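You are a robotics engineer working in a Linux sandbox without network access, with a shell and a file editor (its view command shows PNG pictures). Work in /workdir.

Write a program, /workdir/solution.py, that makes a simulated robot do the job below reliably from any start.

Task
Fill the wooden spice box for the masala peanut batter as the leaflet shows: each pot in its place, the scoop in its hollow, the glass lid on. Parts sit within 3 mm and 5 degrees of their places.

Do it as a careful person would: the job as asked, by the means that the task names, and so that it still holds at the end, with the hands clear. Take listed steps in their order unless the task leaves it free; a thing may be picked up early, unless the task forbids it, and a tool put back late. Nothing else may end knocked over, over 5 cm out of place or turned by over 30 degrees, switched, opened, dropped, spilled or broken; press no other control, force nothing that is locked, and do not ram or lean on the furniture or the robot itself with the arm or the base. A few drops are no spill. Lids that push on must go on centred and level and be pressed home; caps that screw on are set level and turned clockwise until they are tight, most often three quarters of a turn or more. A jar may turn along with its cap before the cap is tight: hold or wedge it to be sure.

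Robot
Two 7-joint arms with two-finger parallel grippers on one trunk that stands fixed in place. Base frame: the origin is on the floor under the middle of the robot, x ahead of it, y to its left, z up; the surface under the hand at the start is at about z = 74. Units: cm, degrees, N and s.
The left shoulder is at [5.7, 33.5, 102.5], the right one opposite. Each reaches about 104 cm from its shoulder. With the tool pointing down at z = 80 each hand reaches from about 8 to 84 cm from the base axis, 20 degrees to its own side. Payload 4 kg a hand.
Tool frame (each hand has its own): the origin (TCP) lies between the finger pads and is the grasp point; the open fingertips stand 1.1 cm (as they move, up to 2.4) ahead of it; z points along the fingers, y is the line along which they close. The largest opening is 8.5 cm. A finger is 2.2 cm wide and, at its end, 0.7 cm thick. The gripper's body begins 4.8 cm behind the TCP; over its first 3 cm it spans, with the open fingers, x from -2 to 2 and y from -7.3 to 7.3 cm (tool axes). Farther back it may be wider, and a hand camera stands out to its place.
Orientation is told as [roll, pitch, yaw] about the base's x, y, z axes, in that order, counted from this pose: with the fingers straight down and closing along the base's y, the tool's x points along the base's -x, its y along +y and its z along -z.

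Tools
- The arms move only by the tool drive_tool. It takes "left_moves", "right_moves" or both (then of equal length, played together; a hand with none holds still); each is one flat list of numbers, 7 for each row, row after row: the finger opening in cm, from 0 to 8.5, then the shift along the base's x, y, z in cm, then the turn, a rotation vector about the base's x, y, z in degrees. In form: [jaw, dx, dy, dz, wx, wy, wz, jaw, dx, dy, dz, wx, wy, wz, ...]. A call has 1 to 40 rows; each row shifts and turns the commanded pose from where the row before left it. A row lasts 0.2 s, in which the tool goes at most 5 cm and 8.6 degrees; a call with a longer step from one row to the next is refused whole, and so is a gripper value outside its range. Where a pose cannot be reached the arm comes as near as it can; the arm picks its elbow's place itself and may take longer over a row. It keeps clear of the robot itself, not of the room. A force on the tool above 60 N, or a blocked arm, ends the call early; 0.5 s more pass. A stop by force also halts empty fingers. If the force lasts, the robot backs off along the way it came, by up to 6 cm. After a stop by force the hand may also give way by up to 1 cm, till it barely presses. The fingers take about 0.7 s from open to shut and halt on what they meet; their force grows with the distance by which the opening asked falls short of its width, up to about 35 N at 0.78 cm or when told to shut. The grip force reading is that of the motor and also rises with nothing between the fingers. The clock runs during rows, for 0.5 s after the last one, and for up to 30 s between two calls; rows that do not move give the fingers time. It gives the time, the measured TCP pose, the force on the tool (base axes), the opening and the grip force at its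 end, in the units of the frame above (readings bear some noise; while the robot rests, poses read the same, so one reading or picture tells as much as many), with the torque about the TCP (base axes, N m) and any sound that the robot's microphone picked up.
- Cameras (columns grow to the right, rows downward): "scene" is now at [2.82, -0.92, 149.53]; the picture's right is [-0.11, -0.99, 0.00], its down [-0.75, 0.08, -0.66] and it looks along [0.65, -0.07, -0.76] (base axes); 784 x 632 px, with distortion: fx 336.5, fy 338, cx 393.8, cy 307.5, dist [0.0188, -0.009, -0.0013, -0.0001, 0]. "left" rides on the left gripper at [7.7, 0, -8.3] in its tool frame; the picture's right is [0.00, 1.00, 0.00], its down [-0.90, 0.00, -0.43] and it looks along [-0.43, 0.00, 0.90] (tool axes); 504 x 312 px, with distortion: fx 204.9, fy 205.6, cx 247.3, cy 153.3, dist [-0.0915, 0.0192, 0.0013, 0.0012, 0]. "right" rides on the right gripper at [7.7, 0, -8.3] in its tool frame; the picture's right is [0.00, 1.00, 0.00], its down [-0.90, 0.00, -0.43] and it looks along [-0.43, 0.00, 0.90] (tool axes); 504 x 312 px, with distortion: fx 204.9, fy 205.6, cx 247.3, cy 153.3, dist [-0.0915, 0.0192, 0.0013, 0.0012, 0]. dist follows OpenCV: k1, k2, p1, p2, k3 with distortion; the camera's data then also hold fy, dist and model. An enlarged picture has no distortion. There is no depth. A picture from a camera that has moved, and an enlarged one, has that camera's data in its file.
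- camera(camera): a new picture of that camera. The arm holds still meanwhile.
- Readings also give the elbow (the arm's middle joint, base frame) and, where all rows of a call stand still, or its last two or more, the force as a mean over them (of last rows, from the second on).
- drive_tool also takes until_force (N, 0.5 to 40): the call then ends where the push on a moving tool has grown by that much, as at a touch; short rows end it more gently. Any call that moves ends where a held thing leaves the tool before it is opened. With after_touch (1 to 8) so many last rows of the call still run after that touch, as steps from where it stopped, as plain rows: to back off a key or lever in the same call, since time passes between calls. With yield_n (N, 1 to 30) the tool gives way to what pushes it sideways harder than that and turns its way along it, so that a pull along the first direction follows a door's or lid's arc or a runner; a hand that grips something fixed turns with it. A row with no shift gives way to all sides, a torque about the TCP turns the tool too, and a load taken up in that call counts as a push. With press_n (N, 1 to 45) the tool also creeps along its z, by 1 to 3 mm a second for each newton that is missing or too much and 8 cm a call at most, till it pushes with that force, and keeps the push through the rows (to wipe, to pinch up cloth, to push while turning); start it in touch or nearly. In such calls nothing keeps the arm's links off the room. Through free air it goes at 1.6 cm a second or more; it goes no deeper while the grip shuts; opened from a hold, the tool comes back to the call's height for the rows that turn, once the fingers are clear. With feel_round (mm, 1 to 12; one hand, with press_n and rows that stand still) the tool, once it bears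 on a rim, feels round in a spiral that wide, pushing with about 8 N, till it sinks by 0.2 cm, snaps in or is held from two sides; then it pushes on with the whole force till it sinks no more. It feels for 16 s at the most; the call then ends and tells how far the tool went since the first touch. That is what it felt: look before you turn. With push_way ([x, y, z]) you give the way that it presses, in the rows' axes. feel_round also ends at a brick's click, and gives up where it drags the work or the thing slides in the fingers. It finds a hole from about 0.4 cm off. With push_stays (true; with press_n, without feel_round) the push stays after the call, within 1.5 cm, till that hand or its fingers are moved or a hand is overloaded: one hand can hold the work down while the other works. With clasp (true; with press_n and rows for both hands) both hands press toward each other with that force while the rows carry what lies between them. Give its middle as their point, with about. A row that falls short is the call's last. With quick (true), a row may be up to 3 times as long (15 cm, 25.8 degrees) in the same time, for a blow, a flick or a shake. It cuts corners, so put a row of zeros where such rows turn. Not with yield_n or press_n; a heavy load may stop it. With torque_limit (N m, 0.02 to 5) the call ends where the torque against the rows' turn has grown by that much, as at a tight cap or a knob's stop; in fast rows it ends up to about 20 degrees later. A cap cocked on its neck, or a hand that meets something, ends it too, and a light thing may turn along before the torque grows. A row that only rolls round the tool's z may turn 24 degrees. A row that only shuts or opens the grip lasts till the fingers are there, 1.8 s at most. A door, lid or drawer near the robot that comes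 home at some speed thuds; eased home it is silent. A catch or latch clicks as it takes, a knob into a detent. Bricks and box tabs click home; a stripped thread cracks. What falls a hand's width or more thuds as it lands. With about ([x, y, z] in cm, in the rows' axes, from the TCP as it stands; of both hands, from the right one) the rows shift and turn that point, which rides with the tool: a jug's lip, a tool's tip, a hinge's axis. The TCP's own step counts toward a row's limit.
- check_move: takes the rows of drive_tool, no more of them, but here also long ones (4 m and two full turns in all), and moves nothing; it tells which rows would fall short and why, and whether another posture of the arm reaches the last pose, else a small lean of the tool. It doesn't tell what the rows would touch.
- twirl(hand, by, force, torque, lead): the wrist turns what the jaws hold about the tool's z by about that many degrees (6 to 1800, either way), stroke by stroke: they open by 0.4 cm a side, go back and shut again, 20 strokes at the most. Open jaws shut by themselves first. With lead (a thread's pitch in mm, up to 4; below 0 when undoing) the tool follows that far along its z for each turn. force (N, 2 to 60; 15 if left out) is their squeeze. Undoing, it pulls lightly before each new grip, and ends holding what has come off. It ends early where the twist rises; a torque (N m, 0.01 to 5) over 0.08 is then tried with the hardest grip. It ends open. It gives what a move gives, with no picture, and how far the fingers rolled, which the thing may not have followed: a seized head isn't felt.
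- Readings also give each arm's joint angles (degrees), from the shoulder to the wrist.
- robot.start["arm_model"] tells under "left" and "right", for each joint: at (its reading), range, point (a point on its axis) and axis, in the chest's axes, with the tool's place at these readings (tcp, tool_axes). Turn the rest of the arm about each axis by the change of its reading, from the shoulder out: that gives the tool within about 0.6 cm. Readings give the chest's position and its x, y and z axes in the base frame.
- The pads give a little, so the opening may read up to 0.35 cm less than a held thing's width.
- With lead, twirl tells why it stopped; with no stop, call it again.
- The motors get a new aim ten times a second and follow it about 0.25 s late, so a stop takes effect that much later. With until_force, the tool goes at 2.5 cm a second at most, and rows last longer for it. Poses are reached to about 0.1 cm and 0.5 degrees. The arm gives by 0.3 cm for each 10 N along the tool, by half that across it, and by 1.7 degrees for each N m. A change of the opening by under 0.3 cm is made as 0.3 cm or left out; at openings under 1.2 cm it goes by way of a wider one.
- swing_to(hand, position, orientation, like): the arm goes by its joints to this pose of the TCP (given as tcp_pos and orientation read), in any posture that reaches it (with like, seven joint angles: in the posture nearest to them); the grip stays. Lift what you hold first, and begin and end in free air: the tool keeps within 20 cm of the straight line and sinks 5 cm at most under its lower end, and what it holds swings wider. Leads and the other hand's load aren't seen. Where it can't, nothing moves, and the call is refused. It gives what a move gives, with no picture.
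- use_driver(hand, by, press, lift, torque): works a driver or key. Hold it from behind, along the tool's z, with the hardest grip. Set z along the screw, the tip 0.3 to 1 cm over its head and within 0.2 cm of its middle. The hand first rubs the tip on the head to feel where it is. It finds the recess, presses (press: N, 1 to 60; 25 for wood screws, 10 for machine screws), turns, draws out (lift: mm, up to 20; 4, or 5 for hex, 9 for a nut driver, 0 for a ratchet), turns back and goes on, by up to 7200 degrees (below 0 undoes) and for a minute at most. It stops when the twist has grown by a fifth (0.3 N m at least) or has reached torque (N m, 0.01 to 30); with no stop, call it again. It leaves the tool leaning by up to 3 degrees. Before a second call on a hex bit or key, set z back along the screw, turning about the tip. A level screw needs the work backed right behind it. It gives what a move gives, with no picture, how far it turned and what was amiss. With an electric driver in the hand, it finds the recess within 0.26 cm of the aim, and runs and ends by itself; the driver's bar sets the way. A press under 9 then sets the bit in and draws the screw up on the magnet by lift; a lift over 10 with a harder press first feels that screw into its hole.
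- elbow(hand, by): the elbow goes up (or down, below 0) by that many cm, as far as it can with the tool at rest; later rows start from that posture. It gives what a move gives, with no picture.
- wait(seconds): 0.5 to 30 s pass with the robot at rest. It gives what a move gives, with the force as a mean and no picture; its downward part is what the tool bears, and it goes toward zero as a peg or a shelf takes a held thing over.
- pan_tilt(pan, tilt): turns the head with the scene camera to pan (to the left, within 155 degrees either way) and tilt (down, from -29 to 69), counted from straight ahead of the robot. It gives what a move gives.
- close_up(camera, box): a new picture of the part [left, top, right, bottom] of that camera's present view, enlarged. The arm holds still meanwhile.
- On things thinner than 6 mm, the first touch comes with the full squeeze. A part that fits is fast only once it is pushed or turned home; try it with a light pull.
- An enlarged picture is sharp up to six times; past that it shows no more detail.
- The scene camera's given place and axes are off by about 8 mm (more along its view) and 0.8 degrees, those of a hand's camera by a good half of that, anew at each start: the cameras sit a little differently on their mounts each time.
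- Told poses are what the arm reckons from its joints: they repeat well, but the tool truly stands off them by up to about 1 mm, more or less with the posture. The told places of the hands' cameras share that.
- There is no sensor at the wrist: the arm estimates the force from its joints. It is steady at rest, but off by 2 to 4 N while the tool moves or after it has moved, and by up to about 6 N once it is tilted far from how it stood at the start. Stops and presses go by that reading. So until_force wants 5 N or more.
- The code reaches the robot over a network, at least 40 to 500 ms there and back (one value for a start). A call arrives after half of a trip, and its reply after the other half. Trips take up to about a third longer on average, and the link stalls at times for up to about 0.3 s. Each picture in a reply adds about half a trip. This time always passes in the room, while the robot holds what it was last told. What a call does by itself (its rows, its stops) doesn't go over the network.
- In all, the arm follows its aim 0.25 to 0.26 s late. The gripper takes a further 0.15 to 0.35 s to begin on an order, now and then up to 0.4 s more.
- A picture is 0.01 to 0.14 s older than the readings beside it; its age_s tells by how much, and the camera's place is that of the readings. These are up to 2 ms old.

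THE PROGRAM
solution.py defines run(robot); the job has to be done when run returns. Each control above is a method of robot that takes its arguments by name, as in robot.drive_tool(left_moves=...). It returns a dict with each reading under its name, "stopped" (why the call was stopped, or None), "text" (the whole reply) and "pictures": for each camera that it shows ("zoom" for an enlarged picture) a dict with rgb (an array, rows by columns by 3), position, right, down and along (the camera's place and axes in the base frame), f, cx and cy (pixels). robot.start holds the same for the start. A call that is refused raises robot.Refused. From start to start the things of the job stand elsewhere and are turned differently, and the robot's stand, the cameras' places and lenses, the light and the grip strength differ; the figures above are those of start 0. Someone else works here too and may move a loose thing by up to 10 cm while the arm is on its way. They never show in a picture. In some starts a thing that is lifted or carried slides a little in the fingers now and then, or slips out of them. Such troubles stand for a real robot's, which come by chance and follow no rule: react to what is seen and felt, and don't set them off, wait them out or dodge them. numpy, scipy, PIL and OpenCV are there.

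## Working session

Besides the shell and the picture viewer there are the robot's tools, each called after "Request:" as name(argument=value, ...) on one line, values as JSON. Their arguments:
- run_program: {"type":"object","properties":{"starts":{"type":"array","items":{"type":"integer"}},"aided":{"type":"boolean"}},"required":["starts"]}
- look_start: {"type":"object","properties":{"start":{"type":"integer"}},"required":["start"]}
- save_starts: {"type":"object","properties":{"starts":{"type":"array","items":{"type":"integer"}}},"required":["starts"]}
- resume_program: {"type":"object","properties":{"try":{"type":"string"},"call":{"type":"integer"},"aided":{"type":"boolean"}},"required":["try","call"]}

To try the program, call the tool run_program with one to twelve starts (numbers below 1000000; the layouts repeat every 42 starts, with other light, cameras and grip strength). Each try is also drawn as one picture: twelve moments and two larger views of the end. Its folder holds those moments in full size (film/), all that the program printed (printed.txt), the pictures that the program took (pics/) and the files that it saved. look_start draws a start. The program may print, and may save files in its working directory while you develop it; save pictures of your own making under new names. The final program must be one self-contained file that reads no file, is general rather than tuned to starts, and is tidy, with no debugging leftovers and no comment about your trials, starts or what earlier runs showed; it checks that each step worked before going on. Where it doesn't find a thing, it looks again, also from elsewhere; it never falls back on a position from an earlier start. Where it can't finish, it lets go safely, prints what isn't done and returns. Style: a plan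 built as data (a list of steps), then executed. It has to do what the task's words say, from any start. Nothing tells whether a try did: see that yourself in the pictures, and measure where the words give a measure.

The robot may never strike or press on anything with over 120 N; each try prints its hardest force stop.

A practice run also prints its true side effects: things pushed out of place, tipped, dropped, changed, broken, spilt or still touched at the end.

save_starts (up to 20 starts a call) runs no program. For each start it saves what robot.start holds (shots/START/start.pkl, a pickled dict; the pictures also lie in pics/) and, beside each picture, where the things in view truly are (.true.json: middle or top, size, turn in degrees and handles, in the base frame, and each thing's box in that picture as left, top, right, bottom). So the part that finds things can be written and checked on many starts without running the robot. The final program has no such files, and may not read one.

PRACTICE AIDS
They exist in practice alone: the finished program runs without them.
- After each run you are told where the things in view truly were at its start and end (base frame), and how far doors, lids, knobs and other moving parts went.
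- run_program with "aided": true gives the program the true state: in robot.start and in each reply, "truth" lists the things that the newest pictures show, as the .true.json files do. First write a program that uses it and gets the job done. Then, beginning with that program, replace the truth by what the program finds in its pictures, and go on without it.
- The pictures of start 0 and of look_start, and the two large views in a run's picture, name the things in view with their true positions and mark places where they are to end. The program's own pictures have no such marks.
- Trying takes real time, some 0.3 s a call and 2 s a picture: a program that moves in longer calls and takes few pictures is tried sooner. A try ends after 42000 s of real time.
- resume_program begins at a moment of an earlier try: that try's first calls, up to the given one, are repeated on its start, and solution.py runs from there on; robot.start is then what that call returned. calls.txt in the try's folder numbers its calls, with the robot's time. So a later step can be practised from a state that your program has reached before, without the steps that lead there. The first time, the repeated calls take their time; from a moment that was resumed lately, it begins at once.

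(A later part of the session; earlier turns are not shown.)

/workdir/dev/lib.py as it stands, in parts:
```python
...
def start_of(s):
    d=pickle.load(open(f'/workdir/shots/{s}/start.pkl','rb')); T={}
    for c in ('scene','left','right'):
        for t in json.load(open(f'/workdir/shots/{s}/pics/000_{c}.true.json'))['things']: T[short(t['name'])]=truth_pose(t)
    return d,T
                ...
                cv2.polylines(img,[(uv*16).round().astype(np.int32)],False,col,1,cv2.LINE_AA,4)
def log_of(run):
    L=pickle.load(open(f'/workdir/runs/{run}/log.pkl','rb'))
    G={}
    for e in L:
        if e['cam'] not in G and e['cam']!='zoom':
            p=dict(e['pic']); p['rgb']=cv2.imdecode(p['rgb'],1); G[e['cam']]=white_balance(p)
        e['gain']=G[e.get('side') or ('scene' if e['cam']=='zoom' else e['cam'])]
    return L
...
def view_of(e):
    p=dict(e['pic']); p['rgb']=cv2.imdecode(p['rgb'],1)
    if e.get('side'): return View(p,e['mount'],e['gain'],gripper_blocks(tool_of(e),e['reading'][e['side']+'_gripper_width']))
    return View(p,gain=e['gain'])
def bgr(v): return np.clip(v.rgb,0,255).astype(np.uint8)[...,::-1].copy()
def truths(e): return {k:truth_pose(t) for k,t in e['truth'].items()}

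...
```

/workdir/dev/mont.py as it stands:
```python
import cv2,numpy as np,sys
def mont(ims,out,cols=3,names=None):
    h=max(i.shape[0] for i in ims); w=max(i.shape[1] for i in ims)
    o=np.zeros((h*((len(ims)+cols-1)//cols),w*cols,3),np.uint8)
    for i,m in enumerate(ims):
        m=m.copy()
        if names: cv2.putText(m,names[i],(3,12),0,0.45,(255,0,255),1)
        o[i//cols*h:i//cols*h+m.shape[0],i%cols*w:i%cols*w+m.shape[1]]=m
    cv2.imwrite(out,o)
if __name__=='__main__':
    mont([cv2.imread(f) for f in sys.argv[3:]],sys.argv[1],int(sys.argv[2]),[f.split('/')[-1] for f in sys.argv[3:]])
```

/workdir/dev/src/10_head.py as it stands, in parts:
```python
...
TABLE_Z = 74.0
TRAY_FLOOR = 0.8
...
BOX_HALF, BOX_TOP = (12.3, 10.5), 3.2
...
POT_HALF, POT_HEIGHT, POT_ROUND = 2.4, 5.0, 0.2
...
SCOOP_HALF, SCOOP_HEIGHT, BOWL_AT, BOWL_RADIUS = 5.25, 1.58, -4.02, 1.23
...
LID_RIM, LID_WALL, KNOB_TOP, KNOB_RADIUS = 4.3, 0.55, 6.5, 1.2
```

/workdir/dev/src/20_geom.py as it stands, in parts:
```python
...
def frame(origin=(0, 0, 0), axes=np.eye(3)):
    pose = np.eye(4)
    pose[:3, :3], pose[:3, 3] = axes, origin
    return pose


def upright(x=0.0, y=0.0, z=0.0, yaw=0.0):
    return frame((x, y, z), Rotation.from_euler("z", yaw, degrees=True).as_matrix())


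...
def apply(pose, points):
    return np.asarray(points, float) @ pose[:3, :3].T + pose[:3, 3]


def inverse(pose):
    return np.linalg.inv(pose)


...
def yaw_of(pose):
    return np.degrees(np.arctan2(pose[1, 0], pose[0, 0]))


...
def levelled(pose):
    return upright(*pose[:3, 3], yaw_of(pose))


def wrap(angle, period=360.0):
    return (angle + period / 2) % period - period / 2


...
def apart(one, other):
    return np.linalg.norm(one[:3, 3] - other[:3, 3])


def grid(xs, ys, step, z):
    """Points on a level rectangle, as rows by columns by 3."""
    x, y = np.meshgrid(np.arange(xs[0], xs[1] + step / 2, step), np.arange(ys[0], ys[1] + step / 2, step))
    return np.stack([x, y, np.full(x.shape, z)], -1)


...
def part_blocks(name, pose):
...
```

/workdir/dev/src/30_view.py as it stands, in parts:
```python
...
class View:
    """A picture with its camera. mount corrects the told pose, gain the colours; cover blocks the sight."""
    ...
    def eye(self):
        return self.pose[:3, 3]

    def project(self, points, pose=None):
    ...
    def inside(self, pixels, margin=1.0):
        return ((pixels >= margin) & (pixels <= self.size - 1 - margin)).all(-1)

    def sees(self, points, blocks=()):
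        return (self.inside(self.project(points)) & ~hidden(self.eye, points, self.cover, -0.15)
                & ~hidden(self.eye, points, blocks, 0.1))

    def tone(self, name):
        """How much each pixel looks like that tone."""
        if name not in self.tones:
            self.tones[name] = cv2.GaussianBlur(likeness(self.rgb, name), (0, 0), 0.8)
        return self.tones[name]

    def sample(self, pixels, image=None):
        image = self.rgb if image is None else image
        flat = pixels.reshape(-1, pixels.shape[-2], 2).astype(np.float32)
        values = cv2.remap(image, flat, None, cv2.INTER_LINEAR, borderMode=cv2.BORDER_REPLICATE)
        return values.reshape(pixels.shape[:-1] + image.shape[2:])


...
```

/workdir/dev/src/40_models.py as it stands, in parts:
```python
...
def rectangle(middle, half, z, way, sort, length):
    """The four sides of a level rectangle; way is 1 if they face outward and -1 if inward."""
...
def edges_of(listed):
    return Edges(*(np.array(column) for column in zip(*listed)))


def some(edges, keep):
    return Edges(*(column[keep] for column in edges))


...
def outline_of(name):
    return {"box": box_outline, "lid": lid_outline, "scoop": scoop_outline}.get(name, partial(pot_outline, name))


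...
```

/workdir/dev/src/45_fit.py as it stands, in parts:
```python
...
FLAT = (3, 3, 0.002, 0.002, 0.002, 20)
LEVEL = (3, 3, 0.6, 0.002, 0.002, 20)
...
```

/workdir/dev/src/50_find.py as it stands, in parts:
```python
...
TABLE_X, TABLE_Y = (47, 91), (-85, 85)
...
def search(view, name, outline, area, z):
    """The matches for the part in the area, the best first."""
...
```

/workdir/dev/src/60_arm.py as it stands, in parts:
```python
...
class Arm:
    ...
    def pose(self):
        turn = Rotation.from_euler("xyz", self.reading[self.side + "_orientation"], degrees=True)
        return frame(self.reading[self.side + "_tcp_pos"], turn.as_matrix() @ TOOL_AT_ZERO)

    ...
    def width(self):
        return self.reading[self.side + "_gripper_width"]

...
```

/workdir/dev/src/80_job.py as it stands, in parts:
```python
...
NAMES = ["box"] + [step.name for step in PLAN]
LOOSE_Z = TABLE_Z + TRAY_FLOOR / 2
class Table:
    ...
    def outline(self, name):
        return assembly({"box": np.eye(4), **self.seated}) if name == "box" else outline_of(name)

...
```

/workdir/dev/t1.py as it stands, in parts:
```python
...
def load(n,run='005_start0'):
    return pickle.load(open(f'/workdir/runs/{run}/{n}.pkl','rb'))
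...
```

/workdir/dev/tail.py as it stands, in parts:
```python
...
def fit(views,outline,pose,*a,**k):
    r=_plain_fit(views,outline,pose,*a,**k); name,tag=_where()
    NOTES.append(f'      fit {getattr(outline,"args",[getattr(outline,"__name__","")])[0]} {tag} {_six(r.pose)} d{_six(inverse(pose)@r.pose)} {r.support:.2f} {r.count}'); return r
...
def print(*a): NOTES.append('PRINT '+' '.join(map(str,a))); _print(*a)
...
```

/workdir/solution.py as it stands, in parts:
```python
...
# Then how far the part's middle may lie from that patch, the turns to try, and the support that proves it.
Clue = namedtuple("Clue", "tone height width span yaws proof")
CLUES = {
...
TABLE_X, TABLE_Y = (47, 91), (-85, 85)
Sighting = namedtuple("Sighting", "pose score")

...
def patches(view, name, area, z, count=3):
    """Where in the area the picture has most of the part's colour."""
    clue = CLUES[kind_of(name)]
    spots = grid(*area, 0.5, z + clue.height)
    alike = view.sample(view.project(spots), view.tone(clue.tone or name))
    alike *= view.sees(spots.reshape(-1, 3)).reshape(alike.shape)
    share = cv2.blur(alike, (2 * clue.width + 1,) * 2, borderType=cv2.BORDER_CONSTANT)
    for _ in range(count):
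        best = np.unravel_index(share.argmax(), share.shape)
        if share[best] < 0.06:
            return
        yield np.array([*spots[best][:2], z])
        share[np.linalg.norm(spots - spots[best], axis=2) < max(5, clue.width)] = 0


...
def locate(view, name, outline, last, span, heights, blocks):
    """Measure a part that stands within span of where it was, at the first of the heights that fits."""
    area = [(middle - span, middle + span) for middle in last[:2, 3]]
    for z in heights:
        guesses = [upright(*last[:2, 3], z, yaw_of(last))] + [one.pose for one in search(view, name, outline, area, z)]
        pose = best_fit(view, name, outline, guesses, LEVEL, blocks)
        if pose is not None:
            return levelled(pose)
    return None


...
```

Request:
run_program(starts=[84,85,86,87,88,89,90,91,92,93,94,95], aided=true)

```text
start 84: the program ran to its end; ended at 17 s after 7 calls; force stops 0; side effects: none; picture: runs/009_start84/film.png
truly, at the start (base frame, cm): wooden spice box middle [72.3, -8.9, 75.6], turned -90.0 degrees; red chilli pot middle [73.0, 40.6, 76.5], turned 91.0 degrees; white salt pot middle [73.2, 13.0, 77.3], turned 78.0 degrees; green mint pot middle [54.6, -4.8, 76.5], turned 18.0 degrees; blue cumin pot middle [79.5, 23.6, 77.3], turned 31.0 degrees; yellow turmeric pot middle [65.7, -60.5, 76.5], turned -165.0 degrees; black pepper pot middle [67.5, 27.8, 77.3], turned -49.0 degrees; pink rock salt pot middle [53.0, -13.5, 76.5], turned 96.0 degrees; purple carom pot middle [65.0, 11.3, 77.3], turned -46.0 degrees; orange chaat pot middle [70.4, 19.7, 77.3], turned -92.0 degrees; wooden scoop middle [57.8, 21.6, 75.6], turned -79.0 degrees; glass lid middle [74.1, -36.0, 78.0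], turned 0.0 degrees; spice tray middle [67.4, 19.7, 74.7], turned -90.0 degrees
truly, at the end (base frame, cm): wooden spice box middle [72.3, -8.9, 75.6], turned -90.0 degrees; red chilli pot middle [73.0, 40.6, 76.5], turned 91.0 degrees; white salt pot middle [73.2, 13.0, 77.3], turned 78.0 degrees; green mint pot middle [54.6, -4.8, 76.5], turned 18.0 degrees; blue cumin pot middle [79.5, 23.6, 77.3], turned 31.0 degrees; yellow turmeric pot middle [65.7, -60.5, 76.5], turned -165.0 degrees; black pepper pot middle [67.5, 27.8, 77.3], turned -49.0 degrees; pink rock salt pot middle [53.0, -13.5, 76.5], turned 96.0 degrees; purple carom pot middle [65.0, 11.3, 77.3], turned -46.0 degrees; orange chaat pot middle [70.4, 19.7, 77.3], turned -92.0 degrees; wooden scoop middle [57.8, 21.6, 75.6], turned -79.0 degrees; glass lid middle [74.1, -36.0, 78.0], turned 0.0 degrees; lid tray middle [69.7, -36.0, 74.7], turned -90.0 degrees
calls 7 clock 15.8 cpu 0 spirals 0

start 85: the program ran to its end; ended at 17 s after 7 calls; force stops 0; side effects: none; picture: runs/009_start85/film.png
truly, at the start (base frame, cm): wooden spice box middle [72.9, -5.2, 75.6], turned -90.0 degrees; red chilli pot middle [64.2, 21.0, 77.3], turned -94.0 degrees; white salt pot middle [77.0, 14.2, 77.3], turned 179.0 degrees; green mint pot middle [52.8, -15.8, 76.5], turned 19.0 degrees; blue cumin pot middle [72.7, 29.4, 77.3], turned -91.0 degrees; yellow turmeric pot middle [55.2, -59.1, 76.5], turned 165.0 degrees; black pepper pot middle [64.4, 11.4, 77.3], turned -129.0 degrees; pink rock salt pot middle [59.9, -24.2, 77.3], turned -15.0 degrees; purple carom pot middle [55.5, -8.1, 76.5], turned -85.0 degrees; orange chaat pot middle [72.7, 21.0, 77.3], turned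 -92.0 degrees; wooden scoop middle [51.2, 20.5, 74.8], turned 85.0 degrees; glass lid middle [74.3, -35.1, 78.0], turned -2.0 degrees; spice tray middle [69.7, 21.0, 74.7], turned -90.0 degrees
truly, at the end (base frame, cm): wooden spice box middle [72.9, -5.2, 75.6], turned -90.0 degrees; red chilli pot middle [64.2, 21.0, 77.3], turned -94.0 degrees; white salt pot middle [77.0, 14.2, 77.3], turned 179.0 degrees; green mint pot middle [52.8, -15.8, 76.5], turned 19.0 degrees; blue cumin pot middle [72.7, 29.4, 77.3], turned -91.0 degrees; yellow turmeric pot middle [55.2, -59.1, 76.5], turned 165.0 degrees; black pepper pot middle [64.4, 11.4, 77.3], turned -129.0 degrees; pink rock salt pot middle [59.9, -24.2, 77.3], turned -15.0 degrees; purple carom pot middle [55.5, -8.1, 76.5], turned -85.0 degrees; orange chaat pot middle [72.7, 21.0, 77.3], turned -92.0 degrees; wooden scoop middle [51.2, 20.5, 74.8], turned 85.0 degrees; glass lid middle [74.3, -35.1, 78.0], turned -2.0 degrees; lid tray middle [69.9, -34.9, 74.7], turned -92.0 degrees
calls 7 clock 15.8 cpu 0 spirals 0

start 86: the program ran to its end; ended at 17 s after 7 calls; force stops 0; side effects: none; picture: runs/009_start86/film.png
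truly, at the start (base frame, cm): wooden spice box middle [72.1, -18.4, 75.6], turned -89.0 degrees; red chilli pot middle [63.9, 7.3, 77.3], turned -174.0 degrees; white salt pot middle [54.9, -19.3, 76.5], turned -84.0 degrees; green mint pot middle [57.7, -43.6, 77.3], turned 42.0 degrees; blue cumin pot middle [60.1, 20.9, 77.3], turned -177.0 degrees; yellow turmeric pot middle [57.4, -54.5, 77.3], turned -95.0 degrees; black pepper pot middle [71.7, 37.3, 76.5], turned 42.0 degrees; pink rock salt pot middle [54.9, -27.3, 76.5], turned 97.0 degrees; purple carom pot middle [78.2, 21.2, 77.3], turned -60.0 degrees; orange chaat pot middle [72.7, 11.0, 77.3], turned -92.0 degrees; wooden scoop middle [58.1, 2.9, 75.6], turned -90.0 degrees; glass lid middle [74.0, -46.5, 78.0], turned -2.0 degrees; spice tray middle [69.7, 11.0, 74.7], turned -90.0 degrees
truly, at the end (base frame, cm): wooden spice box middle [72.1, -18.4, 75.6], turned -89.0 degrees; red chilli pot middle [63.9, 7.3, 77.3], turned -174.0 degrees; white salt pot middle [54.9, -19.3, 76.5], turned -84.0 degrees; green mint pot middle [57.7, -43.6, 77.3], turned 42.0 degrees; blue cumin pot middle [60.1, 20.9, 77.3], turned -177.0 degrees; yellow turmeric pot middle [57.4, -54.5, 77.3], turned -95.0 degrees; black pepper pot middle [71.7, 37.3, 76.5], turned 42.0 degrees; pink rock salt pot middle [54.9, -27.3, 76.5], turned 97.0 degrees; purple carom pot middle [78.2, 21.2, 77.3], turned -60.0 degrees; orange chaat pot middle [72.7, 11.0, 77.3], turned -92.0 degrees; wooden scoop middle [58.1, 2.9, 75.6], turned -90.0 degrees; glass lid middle [74.0, -46.5, 78.0], turned -2.0 degrees; lid tray middle [69.6, -46.4, 74.7], turned -92.0 degrees
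calls 7 clock 15.3 cpu 0 spirals 0

start 87: the program ran to its end; ended at 18 s after 7 calls; force stops 0; side effects: none; picture: runs/009_start87/film.png
truly, at the start (base frame, cm): wooden spice box middle [71.0, -14.3, 75.6], turned -91.0 degrees; red chilli pot middle [53.6, -10.0, 76.5], turned 61.0 degrees; white salt pot middle [77.8, 6.5, 77.3], turned 176.0 degrees; green mint pot middle [58.5, -38.3, 77.3], turned 27.0 degrees; blue cumin pot middle [80.0, 24.4, 77.3], turned -147.0 degrees; yellow turmeric pot middle [57.7, -49.4, 77.3], turned -93.0 degrees; black pepper pot middle [74.3, 43.5, 76.5], turned -63.0 degrees; pink rock salt pot middle [52.3, -20.7, 76.5], turned -137.0 degrees; purple carom pot middle [65.6, 5.4, 77.3], turned 97.0 degrees; orange chaat pot middle [72.7, 15.4, 77.3], turned -91.0 degrees; wooden scoop middle [58.9, 8.2, 75.6], turned -92.0 degrees; glass lid middle [74.1, -41.0, 78.0], turned 0.0 degrees; spice tray middle [69.7, 15.3, 74.7], turned -89.0 degrees; lid tray middle [69.7, -41.0, 74.7], turned -90.0 degrees
truly, at the end (base frame, cm): wooden spice box middle [71.0, -14.3, 75.6], turned -91.0 degrees; red chilli pot middle [53.6, -10.0, 76.5], turned 61.0 degrees; white salt pot middle [77.8, 6.5, 77.3], turned 176.0 degrees; green mint pot middle [58.5, -38.3, 77.3], turned 27.0 degrees; blue cumin pot middle [80.0, 24.4, 77.3], turned -147.0 degrees; yellow turmeric pot middle [57.7, -49.4, 77.3], turned -93.0 degrees; black pepper pot middle [74.3, 43.5, 76.5], turned -63.0 degrees; pink rock salt pot middle [52.3, -20.7, 76.5], turned -137.0 degrees; purple carom pot middle [65.6, 5.4, 77.3], turned 97.0 degrees; orange chaat pot middle [72.7, 15.4, 77.3], turned -91.0 degrees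; wooden scoop middle [58.9, 8.2, 75.6], turned -92.0 degrees; glass lid middle [74.1, -41.0, 78.0], turned 0.0 degrees; lid tray middle [69.7, -41.0, 74.7], turned -90.0 degrees
calls 7 clock 16.0 cpu 0 spirals 0

start 88: the program ran to its end; ended at 20 s after 7 calls; force stops 0; side effects: none; picture: runs/009_start88/film.png
truly, at the start (base frame, cm): wooden spice box middle [73.2, -6.3, 75.6], turned -89.0 degrees; red chilli pot middle [80.7, 11.7, 77.3], turned 120.0 degrees; white salt pot middle [64.6, 28.9, 77.3], turned 122.0 degrees; green mint pot middle [57.7, -27.6, 77.3], turned -89.0 degrees; blue cumin pot middle [63.7, 14.3, 77.3], turned -136.0 degrees; yellow turmeric pot middle [66.4, -59.4, 76.5], turned -83.0 degrees; black pepper pot middle [55.9, 0.0, 76.5], turned -3.0 degrees; pink rock salt pot middle [59.2, -35.0, 77.3], turned -15.0 degrees; purple carom pot middle [56.3, -13.1, 76.5], turned 174.0 degrees; orange chaat pot middle [72.7, 21.0, 77.3], turned -92.0 degrees; wooden scoop middle [72.3, 39.9, 74.8], turned 47.0 degrees; glass lid middle [74.1, -36.0, 78.0], turned 0.0 degrees; spice tray middle [69.7, 21.0, 74.7], turned -90.0 degrees
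truly, at the end (base frame, cm): wooden spice box middle [73.2, -6.3, 75.6], turned -89.0 degrees; red chilli pot middle [80.7, 11.7, 77.3], turned 120.0 degrees; white salt pot middle [64.6, 28.9, 77.3], turned 122.0 degrees; green mint pot middle [57.7, -27.6, 77.3], turned -89.0 degrees; blue cumin pot middle [63.7, 14.3, 77.3], turned -136.0 degrees; yellow turmeric pot middle [66.4, -59.4, 76.5], turned -83.0 degrees; black pepper pot middle [55.9, 0.0, 76.5], turned -3.0 degrees; pink rock salt pot middle [59.2, -35.0, 77.3], turned -15.0 degrees; purple carom pot middle [56.3, -13.1, 76.5], turned 174.0 degrees; orange chaat pot middle [72.7, 21.0, 77.3], turned -92.0 degrees; wooden scoop middle [72.3, 39.9, 74.8], turned 47.0 degrees; glass lid middle [74.1, -36.0, 78.0], turned 0.0 degrees; lid tray middle [69.7, -36.0, 74.7], turned -90.0 degrees
calls 7 clock 16.1 cpu 0 spirals 0

start 89: the program ran to its end; ended at 16 s after 7 calls; force stops 0; side effects: none; picture: runs/009_start89/film.png
truly, at the start (base frame, cm): wooden spice box middle [73.2, -17.1, 75.6], turned -88.0 degrees; red chilli pot middle [64.2, 11.0, 77.3], turned -94.0 degrees; white salt pot middle [54.9, -12.8, 76.5], turned 50.0 degrees; green mint pot middle [57.7, -36.2, 77.3], turned -90.0 degrees; blue cumin pot middle [69.5, 19.0, 77.3], turned 121.0 degrees; yellow turmeric pot middle [68.7, -69.1, 76.5], turned -173.0 degrees; black pepper pot middle [79.5, 34.9, 76.5], turned -91.0 degrees; pink rock salt pot middle [57.7, -53.6, 77.3], turned 42.0 degrees; purple carom pot middle [79.9, 2.8, 77.3], turned 100.0 degrees; orange chaat pot middle [72.7, 11.0, 77.3], turned -92.0 degrees; wooden scoop middle [56.8, 5.9, 75.6], turned -112.0 degrees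; glass lid middle [74.0, -44.8, 78.0], turned -1.0 degrees; spice tray middle [69.7, 11.0, 74.7], turned -90.0 degrees; lid tray middle [69.6, -44.8, 74.7], turned -91.0 degrees
truly, at the end (base frame, cm): wooden spice box middle [73.2, -17.1, 75.6], turned -88.0 degrees; red chilli pot middle [64.2, 11.0, 77.3], turned -94.0 degrees; white salt pot middle [54.9, -12.8, 76.5], turned 50.0 degrees; green mint pot middle [57.7, -36.2, 77.3], turned -90.0 degrees; blue cumin pot middle [69.5, 19.0, 77.3], turned 121.0 degrees; yellow turmeric pot middle [68.7, -69.1, 76.5], turned -173.0 degrees; black pepper pot middle [79.5, 34.9, 76.5], turned -91.0 degrees; pink rock salt pot middle [57.7, -53.6, 77.3], turned 42.0 degrees; purple carom pot middle [79.9, 2.8, 77.3], turned 100.0 degrees; orange chaat pot middle [72.7, 11.0, 77.3], turned -92.0 degrees; wooden scoop middle [56.8, 5.9, 75.6], turned -112.0 degrees; glass lid middle [74.0, -44.8, 78.0], turned -1.0 degrees; lid tray middle [69.6, -44.8, 74.7], turned -91.0 degrees
calls 7 clock 15.3 cpu 0 spirals 0

start 90: the program ran to its end; ended at 17 s after 7 calls; force stops 0; side effects: none; picture: runs/009_start90/film.png
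truly, at the start (base frame, cm): wooden spice box middle [72.3, -5.9, 75.6], turned -93.0 degrees; red chilli pot middle [64.1, 24.5, 77.3], turned -96.0 degrees; white salt pot middle [71.9, 31.0, 77.3], turned -14.0 degrees; green mint pot middle [58.4, -26.5, 77.3], turned -89.0 degrees; blue cumin pot middle [78.5, 41.4, 76.5], turned -172.0 degrees; yellow turmeric pot middle [57.7, -45.5, 77.3], turned 80.0 degrees; black pepper pot middle [57.9, 14.6, 77.3], turned -75.0 degrees; pink rock salt pot middle [58.4, -34.9, 77.3], turned -88.0 degrees; purple carom pot middle [54.4, 0.4, 76.5], turned -9.0 degrees; orange chaat pot middle [72.6, 24.2, 77.3], turned -94.0 degrees; wooden scoop middle [79.3, 16.5, 75.6], turned -174.0 degrees; glass lid middle [74.8, -35.0, 78.0], turned 0.0 degrees; spice tray middle [69.6, 24.3, 74.7], turned -92.0 degrees
truly, at the end (base frame, cm): wooden spice box middle [72.3, -5.9, 75.6], turned -93.0 degrees; red chilli pot middle [64.1, 24.5, 77.3], turned -96.0 degrees; white salt pot middle [71.9, 31.0, 77.3], turned -14.0 degrees; green mint pot middle [58.4, -26.5, 77.3], turned -89.0 degrees; blue cumin pot middle [78.5, 41.4, 76.5], turned -172.0 degrees; yellow turmeric pot middle [57.7, -45.5, 77.3], turned 80.0 degrees; black pepper pot middle [57.9, 14.6, 77.3], turned -75.0 degrees; pink rock salt pot middle [58.4, -34.9, 77.3], turned -88.0 degrees; purple carom pot middle [54.4, 0.4, 76.5], turned -9.0 degrees; orange chaat pot middle [72.6, 24.2, 77.3], turned -94.0 degrees; wooden scoop middle [79.3, 16.5, 75.6], turned -174.0 degrees; glass lid middle [74.8, -35.0, 78.0], turned 0.0 degrees
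calls 7 clock 15.1 cpu 0 spirals 0

start 91: the program ran to its end; ended at 17 s after 7 calls; force stops 0; side effects: none; picture: runs/009_start91/film.png
truly, at the start (base frame, cm): wooden spice box middle [73.2, -7.7, 75.6], turned -94.0 degrees; red chilli pot middle [57.7, 27.3, 77.3], turned -94.0 degrees; white salt pot middle [65.1, 13.2, 77.3], turned -44.0 degrees; green mint pot middle [59.2, -34.4, 77.3], turned -103.0 degrees; blue cumin pot middle [80.0, 23.2, 77.3], turned -99.0 degrees; yellow turmeric pot middle [61.2, -55.4, 76.5], turned 40.0 degrees; black pepper pot middle [70.6, 27.4, 77.3], turned 123.0 degrees; pink rock salt pot middle [58.4, -43.8, 77.3], turned -33.0 degrees; purple carom pot middle [82.1, 11.1, 77.3], turned -91.0 degrees; orange chaat pot middle [73.2, 19.6, 77.3], turned -93.0 degrees; wooden scoop middle [51.3, 13.4, 74.8], turned -103.0 degrees; glass lid middle [74.1, -36.0, 78.0], turned 0.0 degrees; spice tray middle [70.2, 19.7, 74.7], turned -91.0 degrees; lid tray middle [69.7, -36.0, 74.7], turned -90.0 degrees
truly, at the end (base frame, cm): wooden spice box middle [73.2, -7.7, 75.6], turned -94.0 degrees; red chilli pot middle [57.7, 27.3, 77.3], turned -94.0 degrees; white salt pot middle [65.1, 13.2, 77.3], turned -44.0 degrees; green mint pot middle [59.2, -34.4, 77.3], turned -103.0 degrees; blue cumin pot middle [80.0, 23.2, 77.3], turned -99.0 degrees; yellow turmeric pot middle [61.2, -55.4, 76.5], turned 40.0 degrees; black pepper pot middle [70.6, 27.4, 77.3], turned 123.0 degrees; pink rock salt pot middle [58.4, -43.8, 77.3], turned -33.0 degrees; purple carom pot middle [82.1, 11.1, 77.3], turned -91.0 degrees; orange chaat pot middle [73.2, 19.6, 77.3], turned -93.0 degrees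; wooden scoop middle [51.3, 13.4, 74.8], turned -103.0 degrees; glass lid middle [74.1, -36.0, 78.0], turned 0.0 degrees; lid tray middle [69.7, -36.0, 74.7], turned -90.0 degrees
calls 7 clock 14.9 cpu 0 spirals 0

start 92: the program ran to its end; ended at 19 s after 7 calls; force stops 0; side effects: none; picture: runs/009_start92/film.png
truly, at the start (base frame, cm): wooden spice box middle [69.6, -6.9, 75.6], turned -89.0 degrees; red chilli pot middle [64.1, 18.9, 77.3], turned -143.0 degrees; white salt pot middle [79.8, 40.6, 76.5], turned -34.0 degrees; green mint pot middle [58.4, -27.4, 77.3], turned -89.0 degrees; blue cumin pot middle [58.0, 29.7, 77.3], turned -129.0 degrees; yellow turmeric pot middle [67.5, -55.2, 76.5], turned 39.0 degrees; black pepper pot middle [77.8, 10.7, 77.3], turned -76.0 degrees; pink rock salt pot middle [58.5, -35.8, 77.3], turned -88.0 degrees; purple carom pot middle [71.9, 30.0, 77.3], turned 46.0 degrees; orange chaat pot middle [72.7, 21.0, 77.3], turned -92.0 degrees; wooden scoop middle [53.4, 0.9, 74.8], turned 100.0 degrees; glass lid middle [74.9, -35.8, 78.0], turned 0.0 degrees; lid tray middle [70.5, -35.8, 74.7], turned -90.0 degrees; spice tray middle [69.7, 21.0, 74.7], turned -90.0 degrees
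truly, at the end (base frame, cm): wooden spice box middle [69.6, -6.9, 75.6], turned -89.0 degrees; red chilli pot middle [64.1, 18.9, 77.3], turned -143.0 degrees; white salt pot middle [79.8, 40.6, 76.5], turned -34.0 degrees; green mint pot middle [58.4, -27.4, 77.3], turned -89.0 degrees; blue cumin pot middle [58.0, 29.7, 77.3], turned -129.0 degrees; yellow turmeric pot middle [67.5, -55.2, 76.5], turned 39.0 degrees; black pepper pot middle [77.8, 10.7, 77.3], turned -76.0 degrees; pink rock salt pot middle [58.5, -35.8, 77.3], turned -88.0 degrees; purple carom pot middle [71.9, 30.0, 77.3], turned 46.0 degrees; orange chaat pot middle [72.7, 21.0, 77.3], turned -92.0 degrees; wooden scoop middle [53.4, 0.9, 74.8], turned 100.0 degrees; glass lid middle [74.9, -35.8, 78.0], turned 0.0 degrees; lid tray middle [70.5, -35.8, 74.7], turned -90.0 degrees
calls 7 clock 16.1 cpu 0 spirals 0

start 93: the program ran to its end; ended at 18 s after 7 calls; force stops 0; side effects: none; picture: runs/009_start93/film.png
truly, at the start (base frame, cm): wooden spice box middle [71.7, -17.5, 75.6], turned -90.0 degrees; red chilli pot middle [53.8, -11.8, 76.5], turned 103.0 degrees; white salt pot middle [62.7, 8.2, 77.3], turned -13.0 degrees; green mint pot middle [50.1, -30.7, 76.5], turned -173.0 degrees; blue cumin pot middle [77.1, 19.9, 77.3], turned 22.0 degrees; yellow turmeric pot middle [58.2, -49.1, 77.3], turned 64.0 degrees; black pepper pot middle [56.8, 21.0, 77.3], turned 97.0 degrees; pink rock salt pot middle [71.7, -68.4, 76.5], turned -155.0 degrees; purple carom pot middle [53.7, -21.9, 76.5], turned -163.0 degrees; orange chaat pot middle [71.1, 10.3, 77.3], turned -99.0 degrees; wooden scoop middle [56.2, 10.2, 75.6], turned -97.0 degrees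; glass lid middle [74.1, -46.0, 78.0], turned 0.0 degrees; spice tray middle [68.1, 10.7, 74.7], turned -97.0 degrees; lid tray middle [69.7, -46.0, 74.7], turned -90.0 degrees
truly, at the end (base frame, cm): wooden spice box middle [71.7, -17.5, 75.6], turned -90.0 degrees; red chilli pot middle [53.8, -11.8, 76.5], turned 103.0 degrees; white salt pot middle [62.7, 8.2, 77.3], turned -13.0 degrees; green mint pot middle [50.1, -30.7, 76.5], turned -173.0 degrees; blue cumin pot middle [77.1, 19.9, 77.3], turned 22.0 degrees; yellow turmeric pot middle [58.2, -49.1, 77.3], turned 64.0 degrees; black pepper pot middle [56.8, 21.0, 77.3], turned 97.0 degrees; pink rock salt pot middle [71.7, -68.4, 76.5], turned -155.0 degrees; purple carom pot middle [53.7, -21.9, 76.5], turned -163.0 degrees; orange chaat pot middle [71.1, 10.3, 77.3], turned -99.0 degrees; wooden scoop middle [56.2, 10.2, 75.6], turned -97.0 degrees; glass lid middle [74.1, -46.0, 78.0], turned 0.0 degrees; lid tray middle [69.7, -46.0, 74.7], turned -90.0 degrees
calls 7 clock 15.7 cpu 0 spirals 0

start 94: the program ran to its end; ended at 17 s after 7 calls; force stops 0; side effects: none; picture: runs/009_start94/film.png
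truly, at the start (base frame, cm): wooden spice box middle [73.1, -9.7, 75.6], turned -89.0 degrees; red chilli pot middle [58.7, 32.3, 77.3], turned 12.0 degrees; white salt pot middle [74.9, 13.6, 77.3], turned 36.0 degrees; green mint pot middle [57.9, -28.2, 77.3], turned -91.0 degrees; blue cumin pot middle [69.5, 29.9, 77.3], turned 82.0 degrees; yellow turmeric pot middle [55.7, -10.9, 76.5], turned 95.0 degrees; black pepper pot middle [64.0, 13.2, 77.3], turned 173.0 degrees; pink rock salt pot middle [58.9, -40.3, 77.3], turned -79.0 degrees; purple carom pot middle [79.2, 27.5, 77.3], turned 21.0 degrees; orange chaat pot middle [70.5, 23.5, 77.3], turned -97.0 degrees; wooden scoop middle [53.0, 1.5, 74.8], turned -72.0 degrees; glass lid middle [74.0, -37.1, 78.0], turned -2.0 degrees; spice tray middle [67.5, 23.8, 74.7], turned -94.0 degrees; lid tray middle [69.6, -37.0, 74.7], turned -92.0 degrees
truly, at the end (base frame, cm): wooden spice box middle [73.1, -9.7, 75.6], turned -89.0 degrees; red chilli pot middle [58.7, 32.3, 77.3], turned 12.0 degrees; white salt pot middle [74.9, 13.6, 77.3], turned 36.0 degrees; green mint pot middle [57.9, -28.2, 77.3], turned -91.0 degrees; blue cumin pot middle [69.5, 29.9, 77.3], turned 82.0 degrees; yellow turmeric pot middle [55.7, -10.9, 76.5], turned 95.0 degrees; black pepper pot middle [64.0, 13.2, 77.3], turned 173.0 degrees; pink rock salt pot middle [58.9, -40.3, 77.3], turned -79.0 degrees; purple carom pot middle [79.2, 27.5, 77.3], turned 21.0 degrees; orange chaat pot middle [70.5, 23.5, 77.3], turned -97.0 degrees; wooden scoop middle [53.0, 1.5, 74.8], turned -72.0 degrees; glass lid middle [74.0, -37.1, 78.0], turned -2.0 degrees; lid tray middle [69.6, -37.0, 74.7], turned -92.0 degrees
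calls 7 clock 15.6 cpu 0 spirals 0

start 95: the program ran to its end; ended at 16 s after 7 calls; force stops 0; side effects: none; picture: runs/009_start95/film.png
truly, at the start (base frame, cm): wooden spice box middle [72.8, -17.5, 75.6], turned -89.0 degrees; red chilli pot middle [79.8, 17.0, 77.3], turned 113.0 degrees; white salt pot middle [72.7, 2.6, 77.3], turned -87.0 degrees; green mint pot middle [55.0, -24.3, 76.5], turned 97.0 degrees; blue cumin pot middle [79.7, 8.2, 77.3], turned -23.0 degrees; yellow turmeric pot middle [58.8, -43.2, 77.3], turned 134.0 degrees; black pepper pot middle [57.8, 16.9, 77.3], turned -23.0 degrees; pink rock salt pot middle [55.6, -67.4, 76.5], turned -34.0 degrees; purple carom pot middle [55.0, -9.3, 76.5], turned 71.0 degrees; orange chaat pot middle [72.7, 11.0, 77.3], turned -92.0 degrees; wooden scoop middle [63.0, 4.4, 75.6], turned -176.0 degrees; glass lid middle [74.9, -45.6, 78.0], turned 0.0 degrees; spice tray middle [69.7, 11.0, 74.7], turned -90.0 degrees; lid tray middle [70.5, -45.6, 74.7], turned -90.0 degrees
truly, at the end (base frame, cm): wooden spice box middle [72.8, -17.5, 75.6], turned -89.0 degrees; red chilli pot middle [79.8, 17.0, 77.3], turned 113.0 degrees; white salt pot middle [72.7, 2.6, 77.3], turned -87.0 degrees; green mint pot middle [55.0, -24.3, 76.5], turned 97.0 degrees; blue cumin pot middle [79.7, 8.2, 77.3], turned -23.0 degrees; yellow turmeric pot middle [58.8, -43.2, 77.3], turned 134.0 degrees; black pepper pot middle [57.8, 16.9, 77.3], turned -23.0 degrees; pink rock salt pot middle [55.6, -67.4, 76.5], turned -34.0 degrees; purple carom pot middle [55.0, -9.3, 76.5], turned 71.0 degrees; orange chaat pot middle [72.7, 11.0, 77.3], turned -92.0 degrees; wooden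 scoop middle [63.0, 4.4, 75.6], turned -176.0 degrees; glass lid middle [74.9, -45.6, 78.0], turned 0.0 degrees; lid tray middle [70.5, -45.6, 74.7], turned -90.0 degrees
calls 7 clock 15.1 cpu 0 spirals 0
```

```bash
cd /workdir/dev && python - <<'E'
def sub(f,a,b):
    s=open(f).read(); assert a in s,(f,a); open(f,'w').write(s.replace(a,b))
sub('lib.py','''def log_of(run):
    L=pickle.load(open(f'/workdir/runs/{run}/log.pkl','rb'))
''','''def log_of(run):
    L=pickle.load(open(f'/workdir/runs/{run}/log.pkl','rb'))
    for e in L: e.setdefault('mount',None); e['mount']=np.eye(4) if e['mount'] is None else e['mount']
''')
sub('lib.py',"return View(p,gain=e['gain'])","return View(p,e['mount'],e['gain'])")
E
cat > s3.py <<'E'
from lib import *
import time
from multiprocessing import Pool
def one(run):
    L=log_of(run); Z=[e for e in L if e['cam']=='zoom' and 'sweep' in e['tag']][:5]; T=truths(Z[-1]); out=[]; t=time.time()
    if len(T)<12: T=start_of(int(run.split('start')[1])%42)[1]
    strips=[(view_of(e),(y-18 if y>-56 else -85,y+18 if y<56 else 85)) for e,y in zip(Z,range(-56,57,28))]
    for n in NAMES:
        z=TABLE_Z if n=='box' else LOOSE_Z
        F=[s for v,ys in strips for s in search(v,n,outline_of(n),(TABLE_X,ys),z)]
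        good=[s for s in F if apart(s.pose,T[n])<3.5]; bad=[s for s in F if apart(s.pose,T[n])>=3.5]
        g=max(good,key=lambda s:s.score,default=None); b=max(bad,key=lambda s:s.score,default=None)
        per={'box':360,'lid':180,'scoop':360}.get(n,90)
        out.append((n,g and g.score,b and b.score,b and b.pose[:2,3].round().tolist(),g and (g.pose-T[n])[:2,3],g and wrap(yaw_of(g.pose)-yaw_of(T[n]),per)))
    return run,out,time.time()-t
runs=sys.argv[1:] or ['008_start42','008_start44']+[f'009_start{s}' for s in range(84,96)]
with Pool(2) as P:
    for run,out,t in P.imap(one,runs):
        off=out[0][4]
        print(run[4:],' '.join(f"{n[:3]} {g or 0:.2f}"+(f"/{b:.2f}{p}" if b and b>(g or 0)-.3 else '')+(f" E{np.linalg.norm(d-off):.1f}" if g and np.linalg.norm(d-off)>1 else '')+(f" Y{y:.0f}" if g and abs(y)>8 else '') for n,g,b,p,d,y in out),off,round(t))
E
OMP_NUM_THREADS=1 python s3.py
```

```text
start42 box 0.64/0.40[72.0, -17.0] red 0.00/0.63[70.0, 40.0] whi 0.65/0.71[90.0, 14.0] gre 0.99 blu 0.90 yel 0.71 E1.2 Y10 bla 0.77/0.49[73.0, 85.0] pin 1.00 pur 0.75 ora 0.98 sco 0.86 lid 0.52 [-1.7   0.35] 19
start44 box 0.65/0.38[73.0, -9.0] red 0.83 whi 0.92 gre 0.97 blu 0.99 yel 0.94 E1.2 bla 0.89 E1.5 pin 0.95 pur 0.98 ora 0.98 sco 0.87 lid 0.48 [-0.85  0.8 ] 20
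start84 box 0.73 red 0.81 Y14 whi 0.72/0.73[92.0, 14.0] E1.0 gre 1.00 blu 0.95 E1.5 yel 0.84 E1.0 bla 0.77 pin 1.00 pur 0.92 E1.1 ora 1.00 E1.0 sco 0.79 lid 0.59 [-1.5   0.65] 19
start85 box 0.75 red 0.92 whi 0.95/0.71[91.0, 14.0] gre 0.99 blu 0.94 Y8 yel 0.65 Y-15 bla 0.60/0.48[76.0, 86.0] pin 1.00 pur 1.00 ora 0.76 sco 0.93 lid 0.57 [-0.45 -0.35] 18
start86 box 0.77 red 0.88 whi 0.99 gre 0.98 blu 1.00 yel 0.92 bla 0.88 pin 0.97 pur 0.99 E1.1 ora 0.99 sco 0.89 lid 0.56 [1.6  0.05] 19
start87 box 0.70/0.41[82.0, -14.0] Y-90 red 0.87 E2.9 whi 0.74/0.53[92.0, 4.0] E2.1 gre 0.89 E2.3 blu 1.00 E1.8 yel 0.92 E2.3 bla 0.88 E2.8 pin 1.00 E2.5 pur 0.98 E2.1 ora 1.00 E2.2 sco 0.88 E2.2 lid 0.57 E2.1 [2.55 1.85] 18
start88 box 0.71 red 0.85 whi 1.00 gre 0.97 Y-8 blu 0.98 yel 0.95 bla 0.86 pin 1.00 pur 1.00 ora 1.00 sco 0.81 lid 0.58 [-1.95  0.05] 18
start89 box 0.72 red 0.81 whi 0.95 gre 0.85 E1.1 blu 0.98 yel 0.75 bla 0.81 E1.3 Y11 pin 0.99 E1.3 pur 0.98 ora 0.77 sco 0.88 lid 0.55 [-1.45  1.15] 20
start90 box 0.78 red 0.88 Y8 whi 0.87 gre 0.96 Y-8 blu 0.99 E1.6 yel 0.93 E1.4 bla 0.88 pin 0.79 E1.3 pur 1.00 ora 0.81 sco 0.87 lid 0.58 E1.5 [ 1.55 -0.65] 19
start91 box 0.65/0.43[75.0, -16.0] Y90 red 0.78 E2.2 Y12 whi 1.00 E2.2 gre 0.99 E2.3 blu 0.75 E2.4 Y12 yel 0.90 E3.1 bla 0.85 E2.5 pin 0.98 E2.3 pur 0.99 E2.3 ora 0.97 E2.3 sco 0.88 E2.4 lid 0.57 E2.4 [ 1.9 -1.6] 19
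start92 box 0.83 red 0.86 whi 0.90 Y-11 gre 0.96 blu 0.99 yel 0.91 bla 0.85 pin 0.76 pur 0.95 ora 0.85 sco 0.89 lid 0.62 [1.45 0.5 ] 18
start93 box 0.76 red 0.93 whi 0.98 gre 0.98 blu 1.00 yel 0.99 bla 0.96 pin 1.00 pur 0.99 ora 0.83 sco 0.83 lid 0.56 [1.7 0.8] 20
start94 box 0.78/0.48[74.0, -15.0] red 0.93 whi 0.87/0.71[91.0, -22.0] Y-8 gre 0.98 blu 0.78 Y16 yel 0.97 bla 0.84 pin 0.77 pur 0.87 E1.1 ora 0.93 sco 0.90 lid 0.55 [0.6  0.85] 18
start95 box 0.71/0.44[72.0, -12.0] red 0.75 E1.0 whi 0.89/0.69[91.0, 0.0] gre 0.98 blu 0.61 E1.1 yel 0.97 bla 0.54/0.47[70.0, -79.0] pin 0.99 E1.6 pur 0.99 ora 0.99 sco 0.88 E1.1 lid 0.53/0.27[54.0, -45.0] [-0.4  -1.45] 18
```

```bash
cd /workdir/dev && cat > src/50_find.py <<'E'
# ---------------------------------------------------------------- finding a part

# The patch of colour that gives a part away: its tone, its height over the part's foot and its width.
# Then how far the part's middle may lie from that patch, groups of turns to try, and the merit that proves it.
Clue = namedtuple("Clue", "tone height width span yaws proof")
CLUES = {
    "box": Clue("wood", BOX_TOP, 19, 5.0, np.arange(-45, 315, 3.0).reshape(4, -1), 1.1),
    "lid": Clue("brass", KNOB_TOP - 0.5, 2, 2.0, np.arange(-45, 135, 3.0).reshape(2, -1), 0.6),
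    "scoop": Clue("scoop", 0.7, 5, 5.0, np.arange(0, 360, 6.0).reshape(2, -1), 1.15),
    "pot": Clue(None, 3.0, 5, 3.5, np.arange(0, 90, 7.5).reshape(1, -1), 1.15),
}
TABLE_X, TABLE_Y = (47, 90), (-85, 85)
# merit adds up how well the colours and how well the edges agree, each from 0 to 1.
Sighting = namedtuple("Sighting", "pose merit")


def kind_of(name):
    return name if name in CLUES else "pot"


def patches(view, name, area, z, count=3):
    """Where in the area the picture has most of the part's colour."""
    clue = CLUES[kind_of(name)]
    spots = grid(*area, 0.5, z + clue.height)
    alike = view.sample(view.project(spots), view.tone(clue.tone or name))
    alike *= view.sees(spots.reshape(-1, 3)).reshape(alike.shape)
    share = cv2.blur(alike, (2 * clue.width + 1,) * 2, borderType=cv2.BORDER_CONSTANT)
    least = max(0.06, 0.3 * share.max() if name != "box" else 0.75 * share.max())
    for _ in range(count):
        best = np.unravel_index(share.argmax(), share.shape)
        if share[best] < least:
            return
        yield np.array([*spots[best][:2], z])
        share[np.linalg.norm(spots - spots[best], axis=2) < max(5, clue.width)] = 0


def parting(view, outline, pose, shifts, blocks=None):
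    """For each shift of the pose, how well the outline parts its own colours from the others."""
    edges = outline(apply(inverse(pose), view.eye))
    total, count = np.zeros(len(shifts)), len(edges.sort)
    if blocks is not None:
        edges = some(edges, view.sees(apply(pose, edges.ends.mean(1) + 0.2 * edges.out), blocks))
        count = max(len(edges.sort), 0.5 * count)
    for sort in sorted(set(edges.sort)):
        ends, out, _ = some(edges, edges.sort == sort)
        inner, outer, beyond = (view.project(apply(pose, ends.mean(1) + by * out) + shifts[:, None])
                                for by in (-0.25, 0.4, 1.2))
        if sort == "rim":
            bright, dark = (view.sample(pixels)[..., 0] + 20 for pixels in (inner, outer))
            parted = np.tanh(3 * np.log(bright / dark)) * view.sample(inner, view.tone("wood"))
        else:
            alike = [view.sample(pixels, view.tone(sort)) for pixels in (inner, outer, beyond)]
            parted = alike[0] - (alike[1] if sort == "wood" else np.maximum(*alike[1:]))
        total += (parted * (view.inside(inner) & view.inside(outer))).sum(1)
    return total / count


def match_colours(view, outline, centre, span, yaws, step):
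    """The pose near the centre at which the outline best parts the colours."""
    shifts = grid((-span, span), (-span, span), step, 0.0).reshape(-1, 3)
    scores = np.array([parting(view, outline, upright(*centre, yaw), shifts) for yaw in yaws])
    turn, shift = np.unravel_index(scores.argmax(), scores.shape)
    return upright(*(centre + shifts[shift]), yaws[turn])


def search(view, name, outline, area, z):
    """Poses in the area at which the part may stand."""
    clue = CLUES[kind_of(name)]
    for centre, yaws in itertools.product(patches(view, name, area, z), clue.yaws):
        rough = match_colours(view, outline, centre, clue.span, yaws, 0.45)
        yield match_colours(view, outline, rough[:3, 3], 0.45,
                            yaw_of(rough) + np.linspace(-1, 1, 7) * (yaws[1] - yaws[0]), 0.15)


def floor_under(view, name, pose, blocks):
    """The height of the table or of a tray's floor, if the colours round the part's foot show one of them."""
    half = {"lid": BOX_HALF, "scoop": (SCOOP_HALF, 1.0)}.get(name, (POT_HALF, POT_HALF))
    ring = apply(pose, edges_of(rectangle((0, 0), np.add(half, 0.5), 0.0, 1, "", 0.7)).ends.mean(1))
    pixels = view.project(ring[view.sees(ring, [*blocks, *part_blocks(name, pose)])])
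    if len(pixels) < 4:
        return None
    table, tray = (view.sample(pixels[None], view.tone(tone)).mean() for tone in ("table", "tray"))
    return None if abs(table - tray) < 0.2 else TABLE_Z + TRAY_FLOOR * (tray > table)


def sighting(view, name, outline, guess, blocks=(), freedom=LEVEL):
    """Measure the part, starting from the guess."""
    reaches = (0.4, 0.25, 0.12)
    found = fit([view], outline, guess, freedom, reaches, blocks)
    floor = floor_under(view, name, found.pose, blocks) if freedom is LEVEL and name != "box" else None
    if floor is not None and abs(floor - found.pose[2, 3]) < 1.3:
        ray = apply(found.pose, (0, 0, CLUES[kind_of(name)].height)) - view.eye
        found = fit([view], outline, frame(ray * (floor - found.pose[2, 3]) / ray[2]) @ found.pose, FLAT, reaches, blocks)
    colours = parting(view, outline, found.pose, np.zeros((1, 3)), blocks)[0]
    return Sighting(found.pose, colours + found.support * min(1, found.count / 10))


def proven(name, sightings):
    """The pose of the best sighting, if that is good enough."""
    best = max(sightings, key=lambda one: one.merit, default=None)
    return best.pose if best and best.merit >= CLUES[kind_of(name)].proof else None


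def locate(view, name, outline, last, span, heights, blocks):
    """Measure a part that stands within span of where it was, at the first of the heights that fits."""
    area = np.clip(last[:2, 3:] + (-span, span), *np.transpose([TABLE_X, TABLE_Y])[:, :, None])
    for z in heights:
        guesses = [upright(*last[:2, 3], z, yaw_of(last)), *search(view, name, outline, area, z)]
        pose = proven(name, [sighting(view, name, outline, guess, blocks) for guess in guesses])
        if pose is not None and pose[0, 3] < TABLE_X[1]:
            return levelled(pose)
    return None


E
cat > s3.py <<'E'
from lib import *
import time
from multiprocessing import Pool
def one(run):
    L=log_of(run); Z=[e for e in L if e['cam']=='zoom' and 'sweep' in e['tag']][:5]; T=truths(Z[-1]); out=[]; t=time.time()
    if len(T)<12: T=start_of(int(run.split('start')[1])%42)[1]
    strips=[(view_of(e),(y-18 if y>-56 else -85,y+18 if y<56 else 85)) for e,y in zip(Z,range(-56,57,28))]
    for n in NAMES:
        z=TABLE_Z if n=='box' else LOOSE_Z; o=outline_of(n)
        F=[sighting(v,n,o,g,(),FLAT if n=='box' else LEVEL) for v,ys in strips for g in search(v,n,o,(TABLE_X,ys),z)]
        per={'box':360,'lid':180,'scoop':360}.get(n,90)
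        ok=lambda s: apart(s.pose,T[n])<4.5 and abs(wrap(yaw_of(s.pose)-yaw_of(T[n]),per))<46
        g=max([s for s in F if ok(s)],key=lambda s:s.merit,default=None); b=max([s for s in F if not ok(s)],key=lambda s:s.merit,default=None)
        out.append((n,g and g.merit,b and b.merit,b and b.pose[:2,3].round().tolist(),g and (g.pose-T[n])[:3,3],g and wrap(yaw_of(g.pose)-yaw_of(T[n]),per)))
    return run,out,time.time()-t
runs=sys.argv[1:] or ['008_start42','008_start44']+[f'009_start{s}' for s in range(84,96)]
with Pool(2) as P:
    for run,out,t in P.imap(one,runs):
        off=out[0][4]
        print(run[4:],' '.join(f"{n[:3]} {g or 0:.2f}"+(f"/{b:.2f}{p}" if b and b>(g or 0)-.5 else '')+(f" E{np.linalg.norm(d-off):.1f}" if g and np.linalg.norm(d-off)>1 else '')+(f" Z{d[2]:.1f}" if g and abs(d[2])>.1 else '')+(f" Y{y:.0f}" if g and abs(y)>8 else '') for n,g,b,p,d,y in out),off,round(t))
E
OMP_NUM_THREADS=1 python s3.py
```

```text
start42 box 0.91/0.83[72.0, -7.0] red 1.40 E1.7 Z-1.7 whi 1.35/1.44[91.0, 14.0] E1.8 Z-1.6 gre 1.72 blu 1.52 E1.1 yel 1.82 E2.7 Z-1.4 bla 1.66 E2.0 Z-1.8 pin 1.72/1.24[64.0, 11.0] pur 1.52 E1.9 Z-1.5 ora 2.00 E1.7 Z-1.5 sco 1.75 lid 1.23 E2.9 Z-1.8 [-1.7   0.33 -0.  ] 19
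start44 box 1.04/1.00[73.0, -16.0] red 1.78 E1.9 Z-1.5 whi 1.64 gre 1.78 blu 1.70 yel 1.95 E2.5 Z-1.5 bla 1.60 E1.2 pin 1.49 pur 1.70 ora 1.99 E1.6 Z-1.3 sco 1.77 lid 1.33 E2.4 Z-1.5 [-0.76  0.8  -0.  ] 17
start84 box 1.47/1.20[73.0, -10.0] red 1.57 whi 1.40/1.32[92.0, 14.0] gre 1.94 blu 1.75 yel 1.63 bla 1.57 pin 2.00 pur 1.78 ora 1.90 sco 1.59/1.24[57.0, 22.0] lid 0.95 [-1.28  0.57 -0.  ] 20
start85 box 1.53/1.34[74.0, -4.0] red 1.31 whi 1.81 gre 1.68 blu 1.44 yel 1.21 bla 1.42 E2.0 Z-1.6 pin 2.00 pur 2.00 ora 1.43 sco 1.73 lid 0.95/0.67[74.0, -38.0] [-0.27 -0.36 -0.  ] 18
start86 box 1.53/1.04[74.0, -17.0] red 1.82 whi 1.92 gre 1.95 blu 2.00 yel 1.72 bla 1.86 pin 1.93 pur 1.99 ora 1.93 sco 1.68/1.29[60.0, 3.0] lid 1.12 [ 1.62  0.08 -0.  ] 18Traceback (most recent call last):
  File "/workdir/dev/s3.py", line 20, in <module>
    print(run[4:],' '.join(f"{n[:3]} {g or 0:.2f}"+(f"/{b:.2f}{p}" if b and b>(g or 0)-.5 else '')+(f" E{np.linalg.norm(d-off):.1f}" if g and np.linalg.norm(d-off)>1 else '')+(f" Z{d[2]:.1f}" if g and abs(d[2])>.1 else '')+(f" Y{y:.0f}" if g and abs(y)>8 else '') for n,g,b,p,d,y in out),off,round(t))
                  ~~~~~~~~^^^^^^^^^^^^^^^^^^^^^^^^^^^^^^^^^^^^^^^^^^^^^^^^^^^^^^^^^^^^^^^^^^^^^^^^^^^^^^^^^^^^^^^^^^^^^^^^^^^^^^^^^^^^^^^^^^^^^^^^^^^^^^^^^^^^^^^^^^^^^^^^^^^^^^^^^^^^^^^^^^^^^^^^^^^^^^^^^^^^^^^^^^^^^^^^^^^^^^^^^^^^^^^^^^^^^^^^^^^^^^^^^^^^^^^^^^^^^^^^^^^^^^^^^^^^^^^^^^^^^
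  File "/workdir/dev/s3.py", line 20, in <genexpr>
    print(run[4:],' '.join(f"{n[:3]} {g or 0:.2f}"+(f"/{b:.2f}{p}" if b and b>(g or 0)-.5 else '')+(f" E{np.linalg.norm(d-off):.1f}" if g and np.linalg.norm(d-off)>1 else '')+(f" Z{d[2]:.1f}" if g and abs(d[2])>.1 else '')+(f" Y{y:.0f}" if g and abs(y)>8 else '') for n,g,b,p,d,y in out),off,round(t))
                                                                                                                                                             ~^~~~
TypeError: unsupported operand type(s) for -: 'float' and 'NoneType'
```

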